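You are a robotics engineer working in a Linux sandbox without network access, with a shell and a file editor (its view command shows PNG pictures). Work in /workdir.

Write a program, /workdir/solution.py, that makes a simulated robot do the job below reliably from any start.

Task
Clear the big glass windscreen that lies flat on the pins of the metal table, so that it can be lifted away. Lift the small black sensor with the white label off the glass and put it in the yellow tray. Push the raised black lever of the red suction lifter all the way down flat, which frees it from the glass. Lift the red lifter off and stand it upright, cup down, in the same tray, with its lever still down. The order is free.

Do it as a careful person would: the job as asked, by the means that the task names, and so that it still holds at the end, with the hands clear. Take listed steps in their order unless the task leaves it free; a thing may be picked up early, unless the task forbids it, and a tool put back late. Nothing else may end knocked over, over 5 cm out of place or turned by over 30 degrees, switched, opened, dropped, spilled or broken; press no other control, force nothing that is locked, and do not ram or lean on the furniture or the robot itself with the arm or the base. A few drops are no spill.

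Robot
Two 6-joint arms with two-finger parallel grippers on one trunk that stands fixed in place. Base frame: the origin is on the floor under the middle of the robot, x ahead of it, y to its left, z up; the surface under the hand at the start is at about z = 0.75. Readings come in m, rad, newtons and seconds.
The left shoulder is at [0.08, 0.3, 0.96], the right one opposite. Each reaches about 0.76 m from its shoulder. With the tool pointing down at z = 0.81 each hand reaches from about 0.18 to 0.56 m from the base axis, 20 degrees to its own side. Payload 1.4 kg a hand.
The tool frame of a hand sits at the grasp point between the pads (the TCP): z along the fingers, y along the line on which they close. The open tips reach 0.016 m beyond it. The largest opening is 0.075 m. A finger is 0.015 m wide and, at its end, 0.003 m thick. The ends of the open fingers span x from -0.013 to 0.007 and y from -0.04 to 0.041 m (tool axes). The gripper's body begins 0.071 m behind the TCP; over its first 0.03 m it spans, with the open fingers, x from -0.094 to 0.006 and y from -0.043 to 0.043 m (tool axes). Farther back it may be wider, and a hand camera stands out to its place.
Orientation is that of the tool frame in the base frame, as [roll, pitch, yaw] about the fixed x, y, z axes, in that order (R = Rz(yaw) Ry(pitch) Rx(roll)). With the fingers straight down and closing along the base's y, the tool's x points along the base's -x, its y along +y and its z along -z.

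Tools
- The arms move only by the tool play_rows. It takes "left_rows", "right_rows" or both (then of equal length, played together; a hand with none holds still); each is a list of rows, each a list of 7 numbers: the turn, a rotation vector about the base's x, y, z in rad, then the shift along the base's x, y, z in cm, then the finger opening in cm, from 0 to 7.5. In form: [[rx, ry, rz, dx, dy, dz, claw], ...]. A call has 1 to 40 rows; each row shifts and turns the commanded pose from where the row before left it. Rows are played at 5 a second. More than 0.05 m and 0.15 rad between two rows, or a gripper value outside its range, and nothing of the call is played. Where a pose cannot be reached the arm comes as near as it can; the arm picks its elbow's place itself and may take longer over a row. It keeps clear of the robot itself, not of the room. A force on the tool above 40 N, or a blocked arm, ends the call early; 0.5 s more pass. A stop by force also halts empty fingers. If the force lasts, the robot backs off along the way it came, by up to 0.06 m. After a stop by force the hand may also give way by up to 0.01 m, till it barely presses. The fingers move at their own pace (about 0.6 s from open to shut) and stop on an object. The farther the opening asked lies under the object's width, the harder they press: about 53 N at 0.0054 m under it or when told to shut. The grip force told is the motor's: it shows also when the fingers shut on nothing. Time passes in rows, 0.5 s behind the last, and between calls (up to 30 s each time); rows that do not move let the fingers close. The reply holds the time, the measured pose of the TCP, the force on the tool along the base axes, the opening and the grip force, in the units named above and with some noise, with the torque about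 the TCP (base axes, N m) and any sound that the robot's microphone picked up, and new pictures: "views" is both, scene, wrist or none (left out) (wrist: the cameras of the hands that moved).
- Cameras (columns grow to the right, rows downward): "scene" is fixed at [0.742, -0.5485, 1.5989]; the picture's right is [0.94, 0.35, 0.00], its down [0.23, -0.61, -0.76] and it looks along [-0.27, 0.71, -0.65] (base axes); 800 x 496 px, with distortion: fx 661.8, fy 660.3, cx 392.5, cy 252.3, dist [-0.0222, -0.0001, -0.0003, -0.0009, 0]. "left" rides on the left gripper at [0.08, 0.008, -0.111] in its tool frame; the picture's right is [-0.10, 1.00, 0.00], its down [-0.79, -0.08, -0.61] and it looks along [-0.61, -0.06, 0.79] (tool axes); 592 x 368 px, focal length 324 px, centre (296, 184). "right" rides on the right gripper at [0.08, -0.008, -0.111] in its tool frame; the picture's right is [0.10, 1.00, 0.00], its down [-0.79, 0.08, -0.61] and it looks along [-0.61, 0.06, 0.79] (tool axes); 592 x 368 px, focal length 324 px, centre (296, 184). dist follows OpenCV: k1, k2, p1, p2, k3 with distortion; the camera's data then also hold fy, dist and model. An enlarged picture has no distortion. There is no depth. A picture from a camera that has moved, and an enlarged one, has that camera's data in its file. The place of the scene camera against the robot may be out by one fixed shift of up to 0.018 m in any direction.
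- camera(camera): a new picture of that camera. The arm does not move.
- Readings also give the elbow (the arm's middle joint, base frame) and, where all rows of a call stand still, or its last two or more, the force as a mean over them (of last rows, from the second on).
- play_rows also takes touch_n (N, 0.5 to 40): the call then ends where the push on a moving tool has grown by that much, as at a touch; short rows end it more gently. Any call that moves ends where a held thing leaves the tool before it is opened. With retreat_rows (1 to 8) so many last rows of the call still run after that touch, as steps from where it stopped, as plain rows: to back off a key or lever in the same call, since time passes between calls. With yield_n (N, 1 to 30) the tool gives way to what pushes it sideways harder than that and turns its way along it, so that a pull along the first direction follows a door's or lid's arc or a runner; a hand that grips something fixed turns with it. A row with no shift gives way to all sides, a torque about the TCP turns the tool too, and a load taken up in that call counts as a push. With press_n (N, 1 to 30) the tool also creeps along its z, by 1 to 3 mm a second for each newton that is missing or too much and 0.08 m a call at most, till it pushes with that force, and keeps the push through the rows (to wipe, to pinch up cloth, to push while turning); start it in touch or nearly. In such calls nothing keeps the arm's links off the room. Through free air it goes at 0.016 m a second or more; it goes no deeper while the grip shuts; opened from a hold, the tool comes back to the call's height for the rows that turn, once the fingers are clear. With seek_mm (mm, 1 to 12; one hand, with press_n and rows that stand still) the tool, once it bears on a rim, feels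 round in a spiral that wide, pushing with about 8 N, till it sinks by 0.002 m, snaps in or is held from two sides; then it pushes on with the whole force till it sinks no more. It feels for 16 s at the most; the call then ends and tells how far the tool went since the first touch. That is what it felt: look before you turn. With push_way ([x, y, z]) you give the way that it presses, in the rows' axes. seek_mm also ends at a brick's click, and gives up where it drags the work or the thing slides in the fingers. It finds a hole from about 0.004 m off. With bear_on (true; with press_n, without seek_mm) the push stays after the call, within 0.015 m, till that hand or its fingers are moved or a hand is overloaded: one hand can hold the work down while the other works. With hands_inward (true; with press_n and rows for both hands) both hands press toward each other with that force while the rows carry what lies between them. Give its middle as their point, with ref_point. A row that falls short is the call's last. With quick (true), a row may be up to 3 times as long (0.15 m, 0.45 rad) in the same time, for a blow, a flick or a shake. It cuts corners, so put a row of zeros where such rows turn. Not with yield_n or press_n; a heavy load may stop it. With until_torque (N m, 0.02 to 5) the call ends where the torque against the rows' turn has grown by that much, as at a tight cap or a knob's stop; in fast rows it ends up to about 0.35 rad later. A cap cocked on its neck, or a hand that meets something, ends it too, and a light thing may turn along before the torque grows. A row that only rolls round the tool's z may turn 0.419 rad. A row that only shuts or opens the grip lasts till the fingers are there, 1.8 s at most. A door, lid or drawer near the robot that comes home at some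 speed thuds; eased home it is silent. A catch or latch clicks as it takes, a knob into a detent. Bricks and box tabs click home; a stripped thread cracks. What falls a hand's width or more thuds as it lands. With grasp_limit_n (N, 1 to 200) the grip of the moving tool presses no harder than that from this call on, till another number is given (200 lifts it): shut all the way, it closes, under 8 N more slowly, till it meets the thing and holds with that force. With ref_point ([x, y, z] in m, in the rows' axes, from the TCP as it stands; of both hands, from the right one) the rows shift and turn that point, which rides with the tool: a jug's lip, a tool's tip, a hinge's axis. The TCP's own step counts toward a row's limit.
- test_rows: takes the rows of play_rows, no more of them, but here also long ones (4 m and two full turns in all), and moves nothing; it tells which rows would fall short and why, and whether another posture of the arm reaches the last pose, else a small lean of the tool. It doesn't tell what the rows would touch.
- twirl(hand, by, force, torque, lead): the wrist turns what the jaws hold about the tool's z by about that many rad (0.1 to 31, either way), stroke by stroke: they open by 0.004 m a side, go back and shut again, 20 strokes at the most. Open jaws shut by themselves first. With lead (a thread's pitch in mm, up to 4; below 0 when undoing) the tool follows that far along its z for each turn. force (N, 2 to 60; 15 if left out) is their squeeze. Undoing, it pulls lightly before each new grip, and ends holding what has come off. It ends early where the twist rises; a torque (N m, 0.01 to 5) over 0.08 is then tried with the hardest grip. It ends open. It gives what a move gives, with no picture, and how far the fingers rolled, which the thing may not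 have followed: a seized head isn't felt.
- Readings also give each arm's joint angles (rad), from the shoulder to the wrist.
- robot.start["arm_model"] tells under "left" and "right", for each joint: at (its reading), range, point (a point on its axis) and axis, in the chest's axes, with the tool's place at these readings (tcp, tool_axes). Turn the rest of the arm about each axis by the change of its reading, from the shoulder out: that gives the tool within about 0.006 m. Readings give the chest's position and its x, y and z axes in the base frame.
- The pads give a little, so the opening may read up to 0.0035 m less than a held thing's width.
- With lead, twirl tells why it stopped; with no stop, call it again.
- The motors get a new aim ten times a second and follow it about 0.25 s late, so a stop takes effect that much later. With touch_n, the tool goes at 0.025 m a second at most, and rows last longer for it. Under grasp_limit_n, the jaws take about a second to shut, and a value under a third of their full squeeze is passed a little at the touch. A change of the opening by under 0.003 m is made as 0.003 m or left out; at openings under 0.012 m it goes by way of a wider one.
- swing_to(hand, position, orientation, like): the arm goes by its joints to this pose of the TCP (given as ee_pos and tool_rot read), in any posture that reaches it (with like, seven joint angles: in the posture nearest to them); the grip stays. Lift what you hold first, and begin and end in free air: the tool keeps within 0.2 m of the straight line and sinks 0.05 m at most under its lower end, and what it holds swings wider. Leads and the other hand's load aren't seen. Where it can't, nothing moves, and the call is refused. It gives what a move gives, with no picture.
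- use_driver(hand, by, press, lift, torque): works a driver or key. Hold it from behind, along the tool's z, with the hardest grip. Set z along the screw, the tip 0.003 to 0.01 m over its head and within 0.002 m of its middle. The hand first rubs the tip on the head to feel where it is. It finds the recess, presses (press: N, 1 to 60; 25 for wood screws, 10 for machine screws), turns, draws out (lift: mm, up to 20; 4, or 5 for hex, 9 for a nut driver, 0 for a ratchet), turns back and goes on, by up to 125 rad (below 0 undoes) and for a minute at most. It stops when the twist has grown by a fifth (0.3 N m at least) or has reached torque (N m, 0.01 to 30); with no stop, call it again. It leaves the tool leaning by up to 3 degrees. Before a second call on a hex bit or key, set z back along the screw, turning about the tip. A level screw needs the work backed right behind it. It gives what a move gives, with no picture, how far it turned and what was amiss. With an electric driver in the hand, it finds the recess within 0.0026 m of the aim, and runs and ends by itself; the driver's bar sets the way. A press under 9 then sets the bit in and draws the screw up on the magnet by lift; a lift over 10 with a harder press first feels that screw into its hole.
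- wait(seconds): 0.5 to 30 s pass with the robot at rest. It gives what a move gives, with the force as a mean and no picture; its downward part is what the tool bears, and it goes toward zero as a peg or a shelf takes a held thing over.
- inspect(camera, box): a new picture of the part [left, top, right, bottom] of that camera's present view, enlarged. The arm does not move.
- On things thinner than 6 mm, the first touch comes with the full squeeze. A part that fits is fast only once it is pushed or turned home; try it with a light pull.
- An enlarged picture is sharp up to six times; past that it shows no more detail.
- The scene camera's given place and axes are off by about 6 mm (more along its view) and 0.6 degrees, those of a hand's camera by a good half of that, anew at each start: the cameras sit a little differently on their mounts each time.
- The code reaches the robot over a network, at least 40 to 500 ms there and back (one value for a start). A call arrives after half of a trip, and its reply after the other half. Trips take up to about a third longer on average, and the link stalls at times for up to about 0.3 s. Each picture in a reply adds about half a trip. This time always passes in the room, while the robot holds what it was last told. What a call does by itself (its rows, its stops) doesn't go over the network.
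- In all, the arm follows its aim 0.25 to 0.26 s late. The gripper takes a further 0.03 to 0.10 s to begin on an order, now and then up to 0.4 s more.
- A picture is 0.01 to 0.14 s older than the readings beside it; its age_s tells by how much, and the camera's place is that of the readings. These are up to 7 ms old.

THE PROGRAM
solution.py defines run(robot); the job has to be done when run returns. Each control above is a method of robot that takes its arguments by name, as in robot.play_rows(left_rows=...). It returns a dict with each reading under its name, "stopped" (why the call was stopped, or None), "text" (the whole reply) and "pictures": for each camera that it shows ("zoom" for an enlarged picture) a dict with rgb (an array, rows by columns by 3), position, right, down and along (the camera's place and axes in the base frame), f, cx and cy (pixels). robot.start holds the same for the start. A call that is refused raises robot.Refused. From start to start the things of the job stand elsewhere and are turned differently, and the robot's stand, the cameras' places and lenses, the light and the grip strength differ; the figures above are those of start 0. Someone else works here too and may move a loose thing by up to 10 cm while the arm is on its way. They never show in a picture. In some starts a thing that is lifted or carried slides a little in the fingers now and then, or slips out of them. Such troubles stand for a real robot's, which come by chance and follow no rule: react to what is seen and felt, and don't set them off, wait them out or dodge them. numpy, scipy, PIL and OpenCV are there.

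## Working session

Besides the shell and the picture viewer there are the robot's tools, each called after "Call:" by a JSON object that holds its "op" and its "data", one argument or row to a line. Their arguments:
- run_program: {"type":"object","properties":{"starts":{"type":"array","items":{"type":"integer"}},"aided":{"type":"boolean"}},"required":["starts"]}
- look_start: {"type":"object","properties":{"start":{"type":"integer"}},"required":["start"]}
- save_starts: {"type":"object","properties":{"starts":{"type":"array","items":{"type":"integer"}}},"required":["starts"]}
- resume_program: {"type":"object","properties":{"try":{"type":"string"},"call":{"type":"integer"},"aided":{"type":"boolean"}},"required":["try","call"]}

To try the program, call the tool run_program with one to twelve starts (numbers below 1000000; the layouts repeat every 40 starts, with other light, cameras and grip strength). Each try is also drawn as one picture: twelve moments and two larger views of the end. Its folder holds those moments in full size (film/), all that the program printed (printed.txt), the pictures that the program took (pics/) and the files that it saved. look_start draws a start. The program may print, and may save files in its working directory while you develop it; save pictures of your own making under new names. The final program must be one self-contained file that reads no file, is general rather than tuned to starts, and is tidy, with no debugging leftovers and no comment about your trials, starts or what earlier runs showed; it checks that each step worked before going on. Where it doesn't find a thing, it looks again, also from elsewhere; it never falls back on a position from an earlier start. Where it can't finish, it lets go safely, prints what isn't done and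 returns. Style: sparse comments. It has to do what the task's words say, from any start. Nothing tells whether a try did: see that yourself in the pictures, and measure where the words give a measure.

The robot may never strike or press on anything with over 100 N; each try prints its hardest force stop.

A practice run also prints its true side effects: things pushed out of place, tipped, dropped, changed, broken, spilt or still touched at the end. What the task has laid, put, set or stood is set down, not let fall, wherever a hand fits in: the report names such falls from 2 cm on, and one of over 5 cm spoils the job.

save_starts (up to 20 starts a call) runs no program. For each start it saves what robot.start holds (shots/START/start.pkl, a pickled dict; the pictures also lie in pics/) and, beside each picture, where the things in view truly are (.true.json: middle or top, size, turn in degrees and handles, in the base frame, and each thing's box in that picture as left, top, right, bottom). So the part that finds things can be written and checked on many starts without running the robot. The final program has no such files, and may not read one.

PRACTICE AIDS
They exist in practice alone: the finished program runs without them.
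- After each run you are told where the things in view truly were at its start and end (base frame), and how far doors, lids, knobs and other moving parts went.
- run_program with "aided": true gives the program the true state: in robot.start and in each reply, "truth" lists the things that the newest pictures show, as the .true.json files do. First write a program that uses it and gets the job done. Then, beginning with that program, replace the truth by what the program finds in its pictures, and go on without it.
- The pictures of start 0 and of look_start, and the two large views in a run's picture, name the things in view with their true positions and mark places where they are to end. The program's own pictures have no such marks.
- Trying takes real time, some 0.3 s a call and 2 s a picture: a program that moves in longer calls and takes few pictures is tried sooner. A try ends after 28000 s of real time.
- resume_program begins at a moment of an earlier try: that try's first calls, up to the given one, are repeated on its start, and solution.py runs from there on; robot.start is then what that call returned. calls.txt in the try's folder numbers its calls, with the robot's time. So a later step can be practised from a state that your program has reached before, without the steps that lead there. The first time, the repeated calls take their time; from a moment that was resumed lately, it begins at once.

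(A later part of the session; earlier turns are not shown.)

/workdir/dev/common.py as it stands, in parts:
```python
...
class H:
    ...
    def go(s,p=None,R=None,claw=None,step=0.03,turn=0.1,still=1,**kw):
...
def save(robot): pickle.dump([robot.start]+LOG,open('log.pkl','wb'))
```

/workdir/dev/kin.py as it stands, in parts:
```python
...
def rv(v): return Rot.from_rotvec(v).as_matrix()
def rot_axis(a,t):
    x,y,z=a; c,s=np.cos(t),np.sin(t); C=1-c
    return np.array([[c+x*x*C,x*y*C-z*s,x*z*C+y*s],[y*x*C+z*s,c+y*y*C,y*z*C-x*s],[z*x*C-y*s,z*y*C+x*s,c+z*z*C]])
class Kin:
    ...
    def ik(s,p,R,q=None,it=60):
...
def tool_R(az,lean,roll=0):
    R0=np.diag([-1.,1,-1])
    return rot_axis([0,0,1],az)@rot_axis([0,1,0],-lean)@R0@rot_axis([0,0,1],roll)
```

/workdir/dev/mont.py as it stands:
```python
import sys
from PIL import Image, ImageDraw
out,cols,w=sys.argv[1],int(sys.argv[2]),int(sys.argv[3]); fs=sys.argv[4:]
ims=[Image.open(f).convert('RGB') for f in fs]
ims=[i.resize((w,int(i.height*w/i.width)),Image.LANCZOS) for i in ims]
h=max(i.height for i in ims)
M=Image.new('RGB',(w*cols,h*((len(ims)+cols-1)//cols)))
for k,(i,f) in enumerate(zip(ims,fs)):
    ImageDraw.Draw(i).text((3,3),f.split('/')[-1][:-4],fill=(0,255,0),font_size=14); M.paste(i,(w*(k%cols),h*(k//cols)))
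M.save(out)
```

```bash
cd /workdir; head -32 runs/005_start0/printed.txt | cut -c1-250; P=runs/005_start0/pics; ls $P/*.png | xargs -n1 basename | tr '\n' ' '; python3 dev/mont.py dev/m.png 2 700 $P/*zoom*.png
```

```text
left t 1.6 cmd [0.38 0.3  1.  ] err [-0.0012 -0.0004 -0.0052] rerr [-0.1  0.5 -0.3] F [1.1, 0.3, -1.2] w 0.0749 stop None
left t 3.9 cmd [0.42 0.28 1.12] err [-0.0015  0.0005 -0.0006] rerr [0.3 0.8 0.8] F [3.6, 0.7, 2.3] w 0.0749 stop None
right t 5.5 cmd [ 0.38 -0.3   1.  ] err [ 0.0004 -0.0008 -0.0091] rerr [-0.   0.7  0.1] F [1.0, -0.4, -1.7] w 0.0749 stop None
right t 7.9 cmd [ 0.42 -0.28  1.12] err [-0.0002 -0.0012 -0.0011] rerr [-0.1  0.2 -0.6] F [2.3, 0.2, 2.5] w 0.0749 stop None
right t 11.0 cmd [ 0.77 -0.3   1.09] err [ 0.0038  0.0022 -0.0165] rerr [-0.3  1.9  0.6] F [13.9, 0.7, 2.7] w 0.0749 stop None
right t 14.0 cmd [ 0.77 -0.3   0.99] err [0.0017 0.0023 0.0535] rerr [-0.3  0.   0.7] F [-1.4, 0.8, 0.5] w 0.0749 stop stopped in row 3 (right hand): the force on the tool changed by as much as was asked; the commanded pose now lies on the row's line
time_s: 14.0
left_ee_pos: [0.4183, 0.2803, 1.1191]
left_tool_rot: [-3.14, 0.772, 2.981]
left_force: [-0.1, 0.6, -0.8]
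left_ft_torque: [0.01, 0.0, -0.02]
left_gripper_width: 0.0749
left_grasp_force: 0.1
left_joint angles: [0.021, -0.106, 0.0, 1.51, 0.97, 1.471, -0.101]
left_elbow: [0.0521, 0.3, 1.2231]
right_ee_pos: [0.7717, -0.2977, 1.0435]
right_tool_rot: [-3.112, 1.396, -3.101]
right_force: [-1.4, 0.8, 0.5]
right_ft_torque: [-0.03, 0.0, 0.04]
right_gripper_width: 0.0749
right_grasp_force: 0.0
right_joint angles: [0.002, 0.923, 0.0, 0.85, -0.03, 1.564, -0.007]
right_elbow: [0.2911, -0.3001, 1.1189]
right joints allow a turn about the tool's z of: [1.92, -1.92]
chest position: [-0.0, 0.0, 0.96]
chest axes: [[1.0, 0.0, 0.0], [0.0, 1.0, 0.0], [0.0, 0.0, 1.0]]
stopped in row 3 (right hand): the force on the tool changed by as much as was asked; the commanded pose now lies on the row's line, as far along as the tool got
right t 15.3 cmd [ 0.7717 -0.2977  1.0935] err [-0.0002 -0.0009 -0.005 ] rerr [-0.   0.4 -0.2] F [11.8, 0.4, 3.1] w 0.0749 stop None
right t 18.0 cmd [ 0.5  -0.3   1.15] err [-0.0011 -0.0029 -0.0123] rerr [ 0.   1.  -0.4] F [-3.0, 0.2, -5.4] w 0.0749 stop None
left t 22.2 cmd [0.62 0.13 1.1 ] err [-0.0037  0.004  -0.0013] rerr [-0.4  0.   1.6] F [-5.0, 3.3, -2.5] w 0.0 stop None
left t 23.6 cmd [0.675 0.11  1.075] err [-0.0058  0.0051  0.0024] rerr [-0.2 -0.   1.7] F [-13.7, 4.7, -4.2] w 0.0 stop None
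left t 24.9 cmd [0.67 0.11 1.06] err [-0.0002  0.0029 -0.009 ] rerr [0.3 1.  1.6] F [5.6, -1.5, 1.9] w 0.0 stop None
000_left.png 000_right.png 000_scene.png 008_right.png 008_scene.png 009_zoom.png 014_left.png 014_scene.png 015_zoom.png 016_scene.png 017_scene.png 018_scene.png 019_scene.png 020_scene.png 021_scene.png 022_scene.png 023_scene.png 024_zoom.png 025_left.png 025_scene.png 026_zoom.png 
```

View /workdir/dev/m.png

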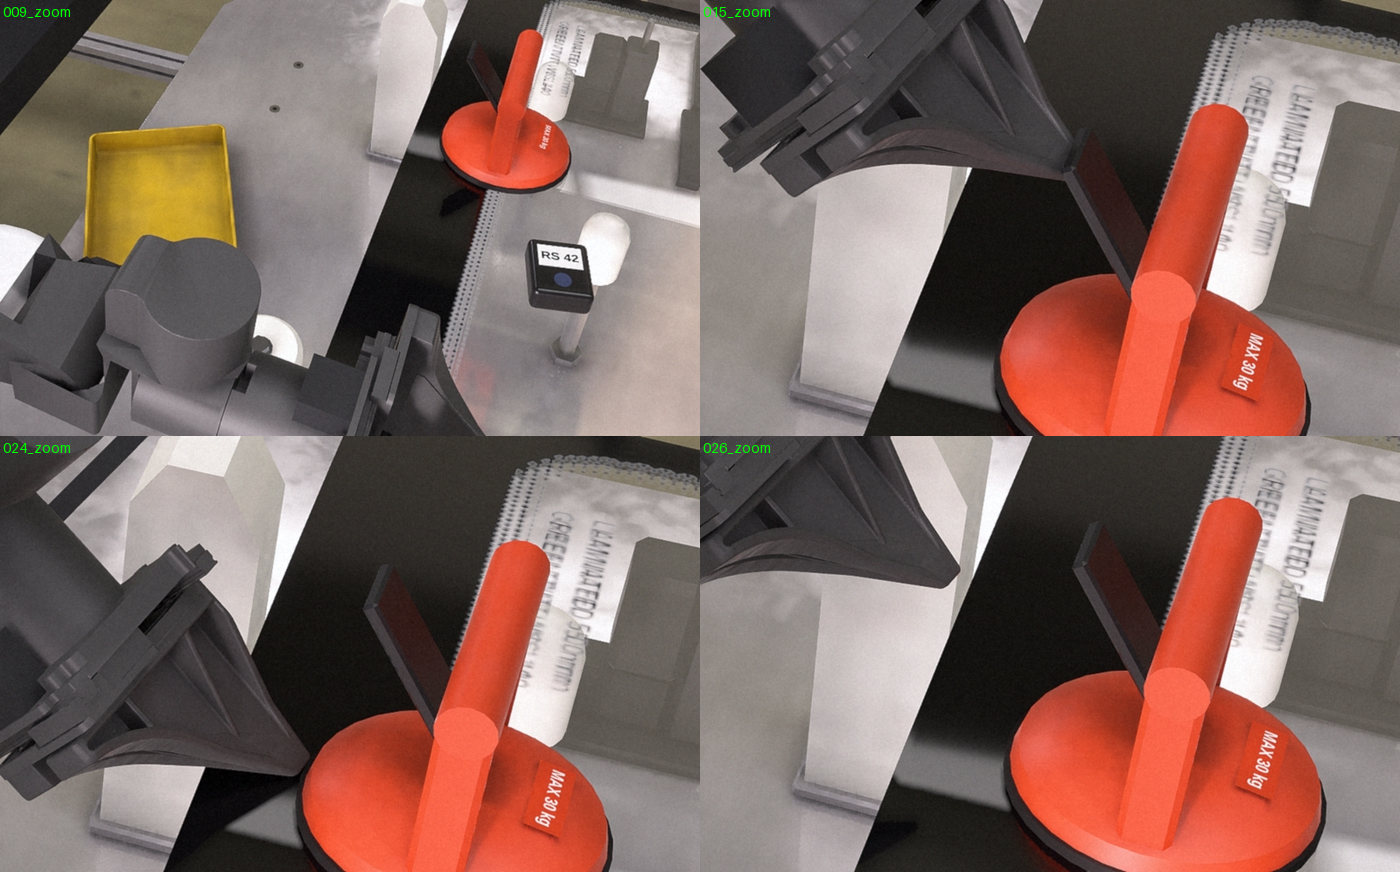

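```bash
cd /workdir; python3 -c "
import pickle
L=pickle.load(open('runs/005_start0/log.pkl','rb'))
for r in L:
    t=[x for x in r.get('truth',[]) if x['name']=='suction lifter']
    print(r.get('time_s'),r.get('left_ee_pos'),r.get('left_force'),t[0]['centre'] if t else None, list(r['pictures']))
"; P=runs/005_start0/pics; python3 dev/mont.py dev/m.png 2 592 $P/008_right.png $P/014_left.png
```

```text
0.0 [0.3974, 0.2977, 0.884] [0.4, 0.2, -0.3] [0.72, 0.106, 1.005] ['scene', 'right', 'left']
1.6 [0.3788, 0.2996, 0.9948] [1.1, 0.3, -1.2] [0.72, 0.106, 1.005] []
3.9 [0.4185, 0.2805, 1.1194] [3.6, 0.7, 2.3] [0.72, 0.106, 1.005] []
5.5 [0.4185, 0.2805, 1.1194] [1.6, 0.1, 2.1] [0.72, 0.106, 1.005] []
7.9 [0.4184, 0.2804, 1.1193] [3.0, 0.0, 3.2] [0.72, 0.106, 1.005] []
11.0 [0.4184, 0.2804, 1.1192] [1.9, 0.5, 2.6] [0.72, 0.106, 1.005] []
14.0 [0.4183, 0.2803, 1.1191] [-0.1, 0.6, -0.8] [0.72, 0.106, 1.005] ['scene', 'right']
None None None [0.72, 0.106, 1.005] ['zoom']
15.3 [0.4183, 0.2803, 1.1191] [0.5, -0.3, -0.1] [0.72, 0.106, 1.005] []
18.0 [0.4183, 0.2803, 1.1191] [-1.8, 0.7, -0.4] [0.72, 0.106, 1.005] []
22.2 [0.6163, 0.134, 1.0987] [-5.0, 3.3, -2.5] [0.72, 0.106, 1.005] []
23.6 [0.6692, 0.1151, 1.0774] [-13.7, 4.7, -4.2] [0.732, 0.104, 1.005] ['scene', 'left']
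None None None [0.732, 0.105, 1.005] ['zoom']
24.9 [0.6698, 0.1129, 1.051] [5.6, -1.5, 1.9] [0.732, 0.105, 1.005] ['scene']
26.1 [0.6658, 0.1115, 1.0402] [3.3, -2.0, -0.3] [0.732, 0.105, 1.005] ['scene']
27.3 [0.6608, 0.1084, 1.0302] [6.2, -2.7, 0.3] [0.732, 0.105, 1.005] ['scene']
28.5 [0.6554, 0.1068, 1.0207] [5.4, -2.1, 0.9] [0.732, 0.105, 1.005] ['scene']
29.7 [0.6524, 0.1066, 1.0105] [6.1, -2.5, -0.1] [0.732, 0.105, 1.005] ['scene']
30.9 [0.6504, 0.1057, 1.0008] [5.7, -1.3, 0.3] [0.732, 0.105, 1.005] ['scene']
32.1 [0.6501, 0.1059, 0.996] [5.0, -2.1, 1.8] [0.732, 0.105, 1.005] ['scene']
33.3 [0.6505, 0.1061, 0.9952] [2.2, -1.4, 2.5] [0.732, 0.104, 1.005] ['scene']
None None None [0.732, 0.104, 1.005] ['zoom']
34.8 [0.6198, 0.1127, 1.0571] [-0.5, 0.8, -2.2] [0.732, 0.104, 1.005] ['scene', 'left']
None None None [0.732, 0.104, 1.005] ['zoom']
```

View /workdir/dev/m.png

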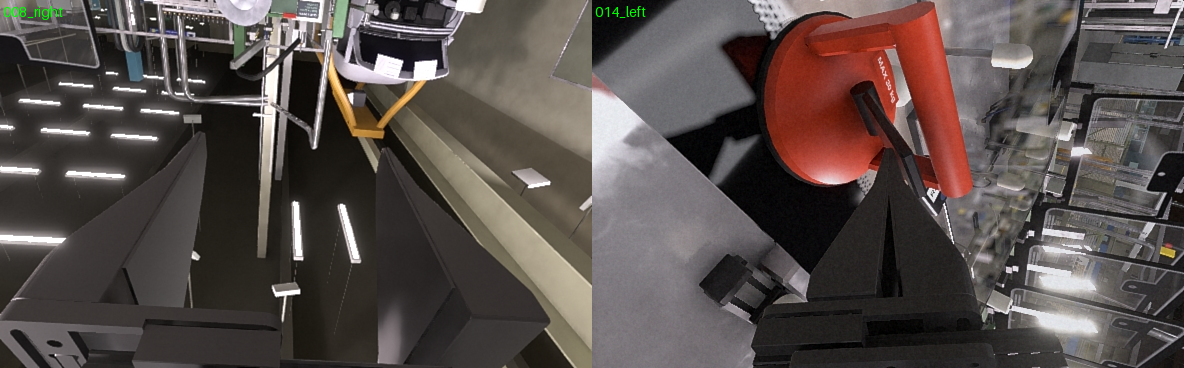

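```bash
cd /workdir; cat > dev/vis.py <<'E'
import cv2
from scipy.optimize import least_squares
class Cam:
    def __init__(s,pic):
        s.rgb=np.asarray(pic['rgb']); s.h,s.w=s.rgb.shape[:2]
        s.p=np.array(pic['position'],float)
        s.R=Rot.from_matrix(np.array([pic['right'],pic['down'],pic['along']],float).T).as_matrix()
        s.f=float(pic['f']); s.K=np.array([[s.f,0,pic['cx']],[0,pic.get('fy',s.f),pic['cy']],[0,0,1.]])
        s.dist=np.array(pic.get('dist',np.zeros(5)),float)
    def flat(s,P):
        c=(P-s.p)@s.R
        return s.f*c[...,:2]/np.maximum(c[...,2:],0.01)
    def unbend(s,uv):
        return s.f*cv2.undistortPoints(np.asarray(uv,float).reshape(-1,1,2)+0.5,s.K,s.dist).reshape(-1,2)
    def pixel(s,P):
        c=(np.reshape(P,(-1,3))-s.p)@s.R; c[:,2]=np.maximum(c[:,2],0.01)
        return cv2.projectPoints(c,np.zeros(3),np.zeros(3),s.K,s.dist)[0].reshape(-1,2)-0.5
def ring(r,z,n=32):
    a=np.arange(n)*2*np.pi/n
    return np.c_[r*np.cos(a),r*np.sin(a),np.full(n,z)]
def box(c,h): return np.array([[x,y,z] for x in(-1,1) for y in(-1,1) for z in(-1,1)])*h+c
def outside(parts,R,p,cam,pts):
    best=np.full(len(pts),1e9)
    for part in parts:
        uv=cam.flat(part@R.T+p)
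        h=uv[cv2.convexHull(uv.astype(np.float32),returnPoints=False).ravel()]
        e=np.roll(h,-1,0)-h; n=np.c_[e[:,1],-e[:,0]]/(np.hypot(*e.T)[:,None]+1e-12)
        best=np.minimum(best,(pts@n.T-(h*n).sum(1)).max(1))
    return best
def red_mask(rgb):
    a=cv2.GaussianBlur(rgb.astype(np.float32),(0,0),0.7)
    r,g,b=a[...,0],a[...,1],a[...,2]
    e=r-np.maximum(g,b)
    core=(e>0.45*r)&(r>60)&(g<0.5*r)
    n,l,st,_=cv2.connectedComponentsWithStats(core.astype(np.uint8))
    k=1+np.argmax(st[1:,4]); lev=np.median(e[l==k])
    m=(e>0.5*lev)&(e>0.3*r)
    n,l2,st,_=cv2.connectedComponentsWithStats(m.astype(np.uint8))
    k2=np.bincount(l2[(l==k)&m]).argmax()
    return l2==k2
def edge_points(mask,n=500):
    m=cv2.resize(cv2.GaussianBlur(mask.astype(np.float32),(0,0),0.7),None,fx=3,fy=3,interpolation=cv2.INTER_LINEAR)>0.5
    cs,_=cv2.findContours(m.astype(np.uint8),cv2.RETR_LIST,cv2.CHAIN_APPROX_NONE)
    p=np.vstack([c[:,0] for c in cs if len(c)>60])/3-1/3
    h,w=mask.shape; p=p[(p[:,0]>1)&(p[:,1]>1)&(p[:,0]<w-2)&(p[:,1]<h-2)]
    return p[::max(1,len(p)//n)]
def draw(img,cam,parts,R,p,col=(0,255,0),k=1):
    for part in parts:
        uv=(cam.pixel(part@R.T+p)+0.5)*k-0.5
        cv2.polylines(img,[(cv2.convexHull(uv.astype(np.float32))*16).astype(np.int32)],True,col,1,cv2.LINE_AA,4)
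E
cat > dev/fitshape.py <<'E'
import pickle
exec(open('dev/kin.py').read()); exec(open('dev/vis.py').read())
np.set_printoptions(precision=4,suppress=True,linewidth=200)
from PIL import Image
A=pickle.load(open('runs/004_start0/log.pkl','rb'))
pics=[(r,c,p) for r in A for c,p in r['pictures'].items()]
use=[pics[3]]+[x for x in pics[3:] if x[1]=='left'][1:]
def parts(s):
    r1,z1,r2,z2,r3,z3,z4,ly,lw,lx,rb,hb,zb=s
    dome=np.vstack([ring(r1,z1),ring(r2,z2),ring(r3,z3),ring(0.012,z4)])
    bar=np.vstack([ring(rb,-hb,20),ring(rb,hb,20)])[:,[0,2,1]]+[0,0,zb]
    return [dome,bar]+[box([0,k*ly,0.05],[lx,lw,0.036]) for k in(-1,1)]
s0=np.array([.057,.005,.055,.012,.035,.022,.028,.046,.006,.009,.011,.056,.086])
R0=rot_axis([1,0,0],-np.radians(5.8)); p0=np.array([0.72,0.1011,0.9568])
cams=[Cam(p) for _,_,p in use]; E=[c.unbend(edge_points(red_mask(c.rgb))) for c in cams]
def one(x,s,c,e): return outside(parts(s),rv(x[:3])@R0,p0+x[3:6],c,e)*(324/c.f*np.linalg.norm(c.p-p0)/0.2)
X=[]
for c,e in zip(cams,E):
    x=np.zeros(6)
    for sc in(20,6,2,0.7):
        x=least_squares(lambda x:np.r_[one(x,s0,c,e),x[:3]*sc*20,x[3:]*sc*50],x,loss='cauchy',f_scale=sc,x_scale=[1,1,1,.1,.1,.1]).x
    X.append(x)
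def res(v):
    return np.r_[np.concatenate([one(v[13+6*i:19+6*i],v[:13],c,e) for i,(c,e) in enumerate(zip(cams,E))]),(v[:13]-s0)*100,(v[12]-0.0858)*1e4,(v[10]+v[12]-0.097)*1e3,v[13:16]*100,(v[1]-0.005)*1e3]
v=least_squares(res,np.r_[s0,np.concatenate(X)],loss='cauchy',f_scale=0.6,x_scale='jac').x
print(v[:13]); out=[]
for i,c in enumerate(cams):
    x=v[13+6*i:19+6*i]; print(np.degrees(x[:3]),x[3:],np.median(np.abs(one(x,v[:13],c,E[i]))))
    im=c.rgb.copy(); draw(im,c,parts(v[:13]),rv(x[:3])@R0,p0+x[3:6]); Image.fromarray(im).save(f'dev/o{i}.png')
    if i:
        r=use[i][0]; t=np.array(r['left_ee_pos']); M=rv(x[:3]).T
        print('   true-read: rot',np.degrees(-x[:3]).round(1),'tcp',M@(t-p0-x[3:])+p0-t,'cam',M@(c.p-p0-x[3:])+p0-c.p,r['left_joint angles'])
E
python3 dev/fitshape.py; python3 dev/mont.py dev/m.png 3 530 dev/o?.png
```

```text
[0.0562 0.0054 0.0546 0.0132 0.0346 0.0198 0.0271 0.0482 0.0059 0.0062 0.0106 0.0554 0.0858]
[ 0.0281 -0.1733 -0.2606] [ 0.0074 -0.0086  0.0135] 0.15984476576256146
[-16.4249  15.9251  15.114 ] [-0.0962  0.0016  0.0797] 9.867268959688218
   true-read: rot [ 16.4 -15.9 -15.1] tcp [ 0.0805 -0.0161 -0.0815] cam [ 0.0982  0.0167 -0.0969] [0.272, 0.604, 0.0, 0.621, 1.014, 1.553, -0.019]
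[-4.9181  8.1776 29.8279] [-0.0929  0.0147  0.0213] 11.034259836809934
   true-read: rot [  4.9  -8.2 -29.8] tcp [ 0.0832 -0.0206 -0.0213] cam [ 0.1265  0.0379 -0.0302] [0.29, 0.559, 0.0, 0.997, 0.545, 1.566, -0.005]
[-2.5922 -5.9775 -0.2126] [ 0.0037 -0.0171  0.0409] 0.5082323849044443
   true-read: rot [2.6 6.  0.2] tcp [ 0.0087  0.0112 -0.0291] cam [ 0.0156  0.0079 -0.0182] [0.389, 0.454, 0.0, 1.201, 0.461, 1.651, -1.517]
[-2.3395 -6.2857 -1.9937] [ 0.006  -0.0036  0.0414] 0.4917835361666785
   true-read: rot [2.3 6.3 2. ] tcp [ 0.0062 -0.0047 -0.0295] cam [ 0.0141 -0.011  -0.019 ] [0.197, 0.45, 0.0, 1.21, 0.457, 1.484, 1.515]
```

View /workdir/dev/m.png

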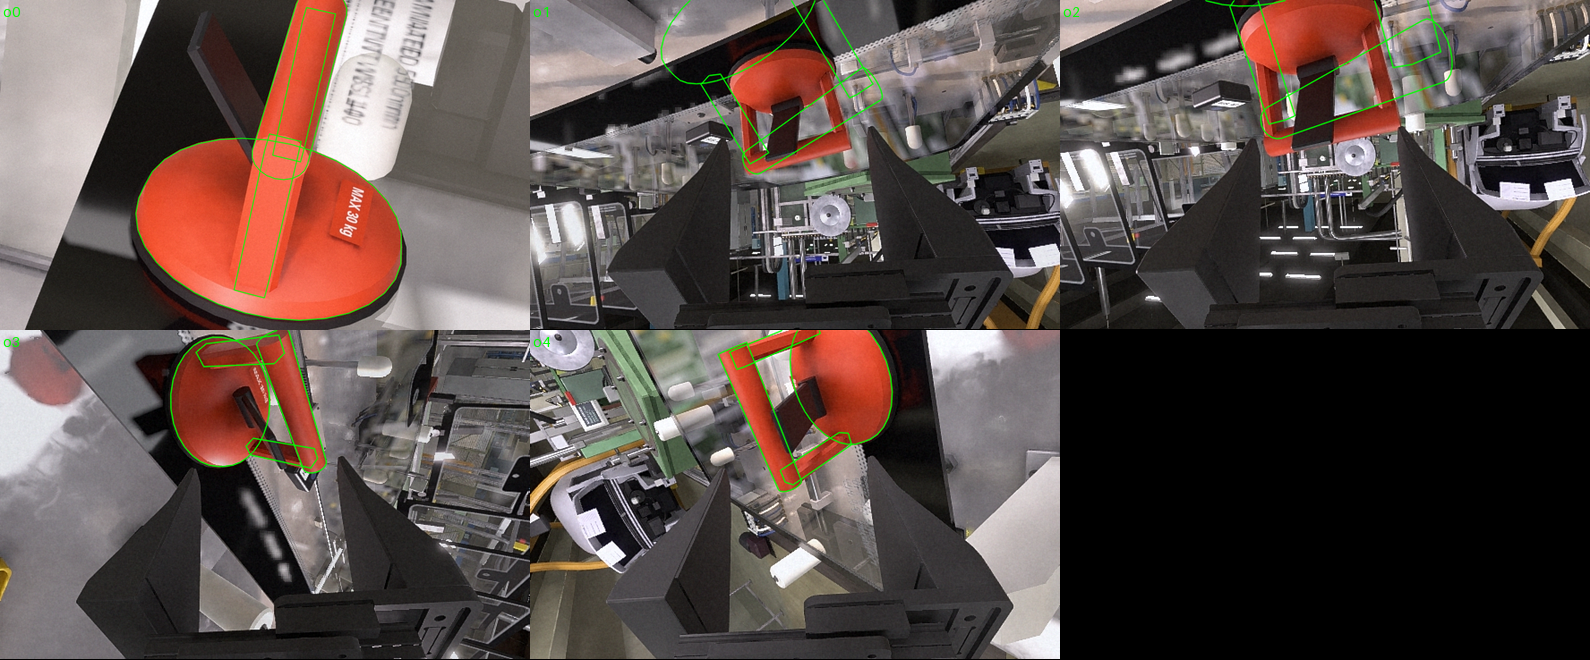

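```bash
cd /workdir; cat >> dev/vis.py <<'E'
def lifter_parts():
    dome=np.vstack([ring(.0562,.0054),ring(.0546,.0132),ring(.0346,.0198),ring(0.012,.026)])
    bar=np.vstack([ring(.0106,-.0554,20),ring(.0106,.0554,20)])[:,[0,2,1]]+[0,0,.0858]
    return [dome,bar]+[box([0,k*.0482,0.05],[.0062,.0059,0.036]) for k in(-1,1)]
LIFTER=lifter_parts()
def slab(hx,hy,r,z0,z1):
    a=np.radians(np.arange(5)*22.5); o=[]
    for k,(sx,sy) in enumerate(((1,1),(-1,1),(-1,-1),(1,-1))):
        o.append(np.c_[sx*(hx-r)+r*np.cos(a+k*np.pi/2),sy*(hy-r)+r*np.sin(a+k*np.pi/2)])
    o=np.vstack(o)
    return np.vstack([np.c_[o,np.full(len(o),z)] for z in(z0,z1)])
TRAY=[slab(.1,.08,.008,0,.035)]
def yellow_mask(rgb):
    a=cv2.GaussianBlur(rgb.astype(np.float32),(0,0),0.7)
    r,g,b=a[...,0],a[...,1],a[...,2]
    m=(b<0.5*g)&(g>0.55*r)&(g<0.98*r)&(r>40)
    n,l,st,_=cv2.connectedComponentsWithStats(m.astype(np.uint8))
    if n<2: return m
    m=l==1+np.argmax(st[1:,4])
    from scipy.ndimage import binary_fill_holes
    return binary_fill_holes(m)
def render(cam,parts,R,p,pad=0,k=1):
    im=np.zeros((int(cam.h*k)+2*pad,int(cam.w*k)+2*pad),np.uint8)
    for part in parts:
        uv=np.clip(cam.pixel(part@R.T+p)*k+pad,-5000,5000)
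        cv2.fillConvexPoly(im,cv2.convexHull(uv.astype(np.int32)),1)
    return im
def fit_wrist(cam,mask,parts,R0,p0,pivot):
    k=0.25; pad=25
    score=np.where(mask,1.,np.where(cam.rgb.max(2)<70,0,-0.7)).astype(np.float32)
    score=cv2.resize(score,None,fx=k,fy=k,interpolation=cv2.INTER_AREA)
    c=cv2.matchTemplate(render(cam,parts,R0,p0,pad,k).astype(np.float32),score,cv2.TM_CCORR)
    v,u=np.unravel_index(c.argmax(),c.shape); shift=(pad-np.array([u,v]))/k
    mid=p0+R0[:,2]*0.03
    pose=lambda x:(rv(x[:3])@R0,rv(x[:3])@(p0-pivot)+pivot+x[3:])
    W=np.r_[[1/0.07]*3,[1/0.008]*3]
    x=least_squares(lambda x:np.r_[cam.flat(rv(x[:3])@(mid-pivot)+pivot+x[3:])-cam.flat(mid)-shift,x*W],np.zeros(6)).x
    e=cam.unbend(edge_points(mask,300))
    def res(x,sc):
        d=outside(parts,*pose(x),cam,e)/sc
        return np.r_[np.sign(d)*np.sqrt(np.log1p(d*d)),x*W*0.5]
    for sc in(8,3,1):
        o=least_squares(res,x,args=(sc,),x_scale=1/W,max_nfev=30); x=o.x
    d=outside(parts,*pose(x),cam,e)
    return *pose(x),np.mean(np.abs(d)<1.5),o.jac[:-6],x
E
cat > dev/e3.py <<'E'
def run(robot):
    D=np.radians; rng=np.random.default_rng(1)
    T={t['name']:t for t in robot.start['truth'] if 'top' not in t}
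    lif=np.array(T['suction lifter']['centre']); tray=np.array([t.get('top',t.get('centre')) for t in robot.start['truth'] if t['name']=='kit tray'][0])
    hands={s:H(robot,s) for s in('left','right')}
    for s,h in hands.items():
        h.go([h.p[0]-0.02,h.p[1],1.0],tool_R(0,D(5))); h.go([0.36,h.p[1],1.15],tool_R(0,D(45)))
    for s,h in hands.items():
        K=Kin(robot.start,s); home=h.p.copy(); base=K.pt[0]; n=0
        sg=1 if s=='left' else -1
        cp=np.array([0.08,0.008*sg,-0.111]); al=np.array([-.61,-.06*sg,.79])
        for tgt,N,zr in((lif,14,(1.12,1.25)),(tray,8,(0.95,1.1))):
          n=0
          for it in range(40000):
            p=tgt*[1,1,0]+[rng.uniform(-.25,.05),rng.uniform(-.25,.25),rng.uniform(*zr)]
            if tgt is tray and (p[0]>lif[0]-0.28): continue
            if p[1]*sg<-0.05: continue
            az=np.arctan2(p[1]-base[1],p[0]-base[0])+rng.uniform(-.8,.8)
            R=tool_R(az,D(rng.uniform(-10,70)),D(rng.uniform(-100,100)))
            c=p+R@cp; d=tgt-c; r=np.linalg.norm(d); dt=R.T@d/r
            if r>0.42 or np.degrees(np.arccos(dt@np.array([-.42,-.06*sg,.905])))>10 or c[2]<zr[0]-0.03: continue
            q,e=K.ik(p,R)
            if e>1e-3 or np.min(np.minimum(q-K.lim[:,0],K.lim[:,1]-q))<0.1 or q[2]<0.5 or q[2]>2.6: continue
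            try: robot.swing_to(hand=s,position=p.tolist(),orientation=Rot.from_matrix(R).as_euler('xyz').tolist())
            except robot.Refused as ex: print('ref',ex); continue
            h.p,h.R=p,R
            r=h.go(views='wrist',still=1); r['tgt']='lif' if tgt is lif else 'tray'; r['side']=s
            n+=1
            if n==N: break
          robot.swing_to(hand=s,position=[0.36,0.3*sg,1.18],orientation=Rot.from_matrix(tool_R(0,D(50))).as_euler('xyz').tolist())
    save(robot)
E
cat dev/kin.py dev/common.py dev/e3.py > solution.py
```

```text
(no output)
```

Call:
{"op": "run_program", "data": {
  "starts": [0,5],
  "aided": true
}}

```text
start 0: the program ran to its end; ended at 123 s after 96 calls; force stops 0; side effects: none; picture: runs/006_start0/film.png
truly, at the start (base frame, m): rain sensor middle [0.784, -0.043, 0.98], turned 12.0 degrees; kit tray top [0.369, 0.077, 0.754], turned -63.0 degrees; red lifter lever middle [0.704, 0.106, 1.014], turned to 51.9 degrees (shut 0.0, open 52.0); suction lifter middle [0.72, 0.106, 1.005], turned -90.0 degrees; near stop roller middle [0.594, -0.19, 0.901], turned to 0.0 degrees (shut 0.0, open 360.0); kit tray middle [0.369, 0.077, 0.767], turned -63.0 degrees; far stop roller middle [0.594, -0.56, 0.901], turned to 0.0 degrees (shut 0.0, open 360.0)
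truly, at the end (base frame, m): rain sensor middle [0.784, -0.043, 0.98], turned 12.0 degrees; kit tray top [0.369, 0.077, 0.754], turned -63.0 degrees; red lifter lever middle [0.704, 0.106, 1.014], turned to 51.9 degrees (shut 0.0, open 52.0); suction lifter middle [0.72, 0.106, 1.005], turned -90.0 degrees; near stop roller middle [0.594, -0.19, 0.901], turned to 0.0 degrees (shut 0.0, open 360.0)
truly, parts that move: red lifter lever turns from 0 (shut) to 52 (open) degrees: 51.9 at the start, 51.9 to 51.9 on the way, 51.9 at the end; near stop roller turns from 0 (shut) to 360 (open) degrees: 0 at the start, 0 to 0 on the way, 0 at the end; far stop roller turns from 0 (shut) to 360 (open) degrees: 0 at the start, 0 to 0 on the way, 0 at the end; glass feeler slides from 0 (shut) to 25 (open) mm: 10.8 at the start, 10.8 to 10.8 on the way, 10.8 at the end
5265 -0.0338  1.1414] err [ 0.0016  0.0037 -0.0066] rerr [-0.3  0.8  0.3] F [2.7, 2.2, 0.2] w 0.0749 stop None
right t 78.3 cmd [0.4938 0.0331 1.1262] err [-0.0021  0.0003  0.0019] rerr [-0.  -0.5  0.1] F [-4.9, -1.3, -3.2] w 0.0749 stop None
right t 80.6 cmd [0.4821 0.0124 1.1215] err [ 0.0021  0.002  -0.0016] rerr [ 0.1  0.3 -0.2] F [3.5, 2.4, 1.5] w 0.0749 stop None
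right t 83.2 cmd [0.4848 0.0205 1.1373] err [-0.0008 -0.0006 -0.    ] rerr [ 0.2  0.4 -0. ] F [3.9, 2.8, 5.1] w 0.0749 stop None
right t 85.6 cmd [ 0.5059 -0.0317  1.1266] err [ 0.0021  0.0002 -0.0153] rerr [-1.   1.7 -0.3] F [-1.4, -0.5, -4.0] w 0.0749 stop None
right t 88.3 cmd [ 0.5874 -0.0696  1.123 ] err [-0.0017 -0.0001  0.0048] rerr [ 0.3 -0.3 -0.1] F [1.1, 0.0, 2.4] w 0.0749 stop None
right t 90.7 cmd [ 0.5501 -0.0455  1.1607] err [-0.0007  0.0006  0.0022] rerr [ 0.6 -0.2  0.1] F [-1.4, -1.7, -1.0] w 0.0749 stop None
right t 93.0 cmd [ 0.5414 -0.07    1.1426] err [-0.0003 -0.0008  0.0021] rerr [-0.1 -0.3  0. ] F [-0.1, 0.2, 0.6] w 0.0749 stop None
right t 96.0 cmd [0.4757 0.0252 1.1259] err [ 0.0009 -0.0006 -0.0143] rerr [-1.1  1.5  0.1] F [-1.0, -1.9, -3.9] w 0.0749 stop None
right t 99.1 cmd [ 0.5763 -0.0827  1.1519] err [-0.0015  0.0011  0.0026] rerr [ 0.5 -0.1  0.1] F [-3.9, -0.8, -3.6] w 0.0749 stop None
right t 102.2 cmd [ 0.514  -0.0354  1.1206] err [ 0.      0.001  -0.0011] rerr [-0.2 -0.2  0. ] F [-1.6, -1.3, -2.4] w 0.0749 stop None
right t 105.7 cmd [ 0.3155 -0.0713  0.9661] err [0.0016 0.0034 0.0029] rerr [ 1.  -0.7  0. ] F [0.2, -0.4, 1.2] w 0.0749 stop None
right t 107.8 cmd [ 0.3786 -0.06    0.9636] err [-0.0017 -0.      0.0029] rerr [-0.1 -0.2 -0.2] F [-1.5, 0.2, 0.6] w 0.0749 stop None
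right t 110.2 cmd [0.2488 0.0201 0.9715] err [-0.0003  0.0006 -0.0026] rerr [-0.4  0.6  0.3] F [2.6, 4.0, 1.5] w 0.0749 stop None
right t 112.4 cmd [ 0.2953 -0.0438  0.9529] err [-0.0002  0.0009 -0.0012] rerr [-0.4  0.1 -0.4] F [1.0, 3.3, 0.7] w 0.0749 stop None
right t 114.4 cmd [ 0.364  -0.0566  0.9939] err [-0.0014 -0.0018  0.0008] rerr [-0.1 -0.4 -0.5] F [-2.8, -4.2, -1.6] w 0.0749 stop None
right t 116.7 cmd [0.2858 0.0298 0.963 ] err [ 0.0006 -0.0018  0.0016] rerr [ 0.1 -0.2  0. ] F [-2.9, -5.0, -2.1] w 0.0749 stop None
right t 118.9 cmd [ 0.3128 -0.0806  0.9554] err [-0.      0.0017 -0.0011] rerr [0.1 0.3 0. ] F [1.8, 2.5, 1.4] w 0.0749 stop None
right t 121.2 cmd [ 0.2896 -0.0026  0.9565] err [-0.0016 -0.0009  0.0015] rerr [-0.1 -0.3  0.2] F [-1.1, 0.1, 0.5] w 0.0749 stop None

start 5: the program ran to its end; ended at 118 s after 96 calls; force stops 0; side effects: none; picture: runs/006_start5/film.png
truly, at the start (base frame, m): rain sensor middle [0.674, -0.148, 0.983], turned 49.0 degrees; kit tray top [0.429, 0.039, 0.754], turned 49.0 degrees; red lifter lever middle [0.604, 0.056, 1.014], turned to 51.9 degrees (shut 0.0, open 52.0); suction lifter middle [0.62, 0.056, 1.005], turned -90.0 degrees; near stop roller middle [0.494, -0.24, 0.901], turned to 0.0 degrees (shut 0.0, open 360.0); kit tray middle [0.429, 0.039, 0.767], turned 49.0 degrees; far stop roller middle [0.494, -0.61, 0.901], turned to 0.0 degrees (shut 0.0, open 360.0); glass feeler middle [0.74, 0.37, 0.88], slid to 0.0108 (shut 0.0, open 0.025)
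truly, at the end (base frame, m): rain sensor middle [0.674, -0.148, 0.983], turned 49.0 degrees; kit tray top [0.429, 0.039, 0.754], turned 49.0 degrees; red lifter lever middle [0.604, 0.056, 1.014], turned to 51.9 degrees (shut 0.0, open 52.0); suction lifter middle [0.62, 0.056, 1.005], turned -90.0 degrees; near stop roller middle [0.494, -0.24, 0.901], turned to 0.0 degrees (shut 0.0, open 360.0); far stop roller middle [0.494, -0.61, 0.901], turned to 0.0 degrees (shut 0.0, open 360.0)
truly, parts that move: red lifter lever turns from 0 (shut) to 52 (open) degrees: 51.9 at the start, 51.9 to 51.9 on the way, 51.9 at the end; near stop roller turns from 0 (shut) to 360 (open) degrees: 0 at the start, 0 to 0 on the way, 0 at the end; far stop roller turns from 0 (shut) to 360 (open) degrees: 0 at the start, 0 to 0 on the way, 0 at the end; glass feeler slides from 0 (shut) to 25 (open) mm: 10.8 at the start, 10.8 to 10.8 on the way, 10.8 at the end
 [ 0.4359 -0.0655  1.1246] err [-0.0012  0.0001  0.0008] rerr [-0.2 -0.3 -0.1] F [-3.2, 1.0, -0.6] w 0.075 stop None
right t 74.6 cmd [ 0.4299 -0.0637  1.1355] err [-0.001  -0.      0.0014] rerr [ 0.7 -0.1 -0.1] F [-2.1, -1.4, -2.0] w 0.075 stop None
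right t 76.8 cmd [ 0.4529 -0.121   1.1271] err [ 0.0001 -0.0011  0.0009] rerr [-0.2 -0.4 -0. ] F [-3.8, -1.4, -4.2] w 0.075 stop None
right t 79.2 cmd [ 0.4647 -0.0957  1.1282] err [-0.0007 -0.0004  0.0023] rerr [-0.3 -0.5  0.1] F [1.0, 0.9, 1.6] w 0.075 stop None
right t 81.8 cmd [ 0.4873 -0.0179  1.1752] err [-0.001   0.0001  0.0023] rerr [ 0.9 -0.1  0.4] F [-2.6, -4.8, -4.6] w 0.075 stop None
right t 84.5 cmd [ 0.4648 -0.0514  1.1637] err [ 0.0028  0.001  -0.0062] rerr [-0.4  0.1 -0. ] F [-0.8, 0.1, -1.5] w 0.075 stop None
right t 86.9 cmd [ 0.4664 -0.009   1.2038] err [-0.0006  0.      0.0019] rerr [ 0.2 -0.4  0.4] F [-3.5, -1.9, -4.5] w 0.075 stop None
right t 89.5 cmd [ 0.4801 -0.1544  1.1382] err [ 0.0026 -0.0001 -0.0048] rerr [-0.3  0.8 -0.3] F [4.2, 1.6, 4.6] w 0.075 stop None
right t 92.0 cmd [ 0.4038 -0.0075  1.1479] err [ 0.0004  0.0039 -0.0054] rerr [-0.3  0.5  0.4] F [1.8, 4.6, 2.8] w 0.075 stop None
right t 94.9 cmd [ 0.4177 -0.0302  1.1448] err [ 0.0018  0.001  -0.0027] rerr [-0.7  0.2 -0. ] F [1.5, 1.8, 1.6] w 0.075 stop None
right t 97.6 cmd [ 0.4858 -0.0974  1.1602] err [-0.001  -0.0006  0.0021] rerr [ 0.5 -0.3  0.1] F [-2.1, -3.6, -2.3] w 0.075 stop None
right t 101.3 cmd [0.3236 0.0345 0.9929] err [-0.0005  0.0018  0.007 ] rerr [ 0.9 -0.4  0.5] F [0.4, -0.8, 2.2] w 0.075 stop None
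right t 103.8 cmd [ 0.3117 -0.0726  0.9865] err [ 0.0005  0.001  -0.0015] rerr [-0.3 -0.  -0.1] F [2.1, 2.4, 0.9] w 0.075 stop None
right t 105.9 cmd [ 0.3324 -0.0207  0.9761] err [-0.0008 -0.0005  0.0018] rerr [ 0.1 -0.4  0.4] F [-0.7, -0.9, 0.5] w 0.075 stop None
right t 108.0 cmd [0.3129 0.0442 1.0072] err [ 0.0009 -0.0025  0.0021] rerr [-0.1 -0.6  0.1] F [-3.7, -3.8, -3.0] w 0.075 stop None
right t 110.0 cmd [0.3366 0.0134 0.9851] err [ 0.0007  0.0007 -0.0031] rerr [-0.1  0.6 -0.4] F [3.4, 4.0, 1.7] w 0.075 stop None
right t 112.1 cmd [ 0.2968 -0.0484  0.9502] err [ 0.0012  0.0002 -0.0023] rerr [-0.6  0.  -0.3] F [2.7, 2.5, 0.2] w 0.075 stop None
right t 114.1 cmd [ 0.332 -0.053  0.954] err [-0.0025  0.0008  0.0022] rerr [ 0.4 -0.   0.1] F [-4.4, -2.2, -1.3] w 0.075 stop None
right t 116.2 cmd [ 0.3358 -0.0127  0.9857] err [-0.0013 -0.      0.0015] rerr [ 0.6 -0.1 -0.2] F [-3.9, -4.4, -2.2] w 0.075 stop None
```

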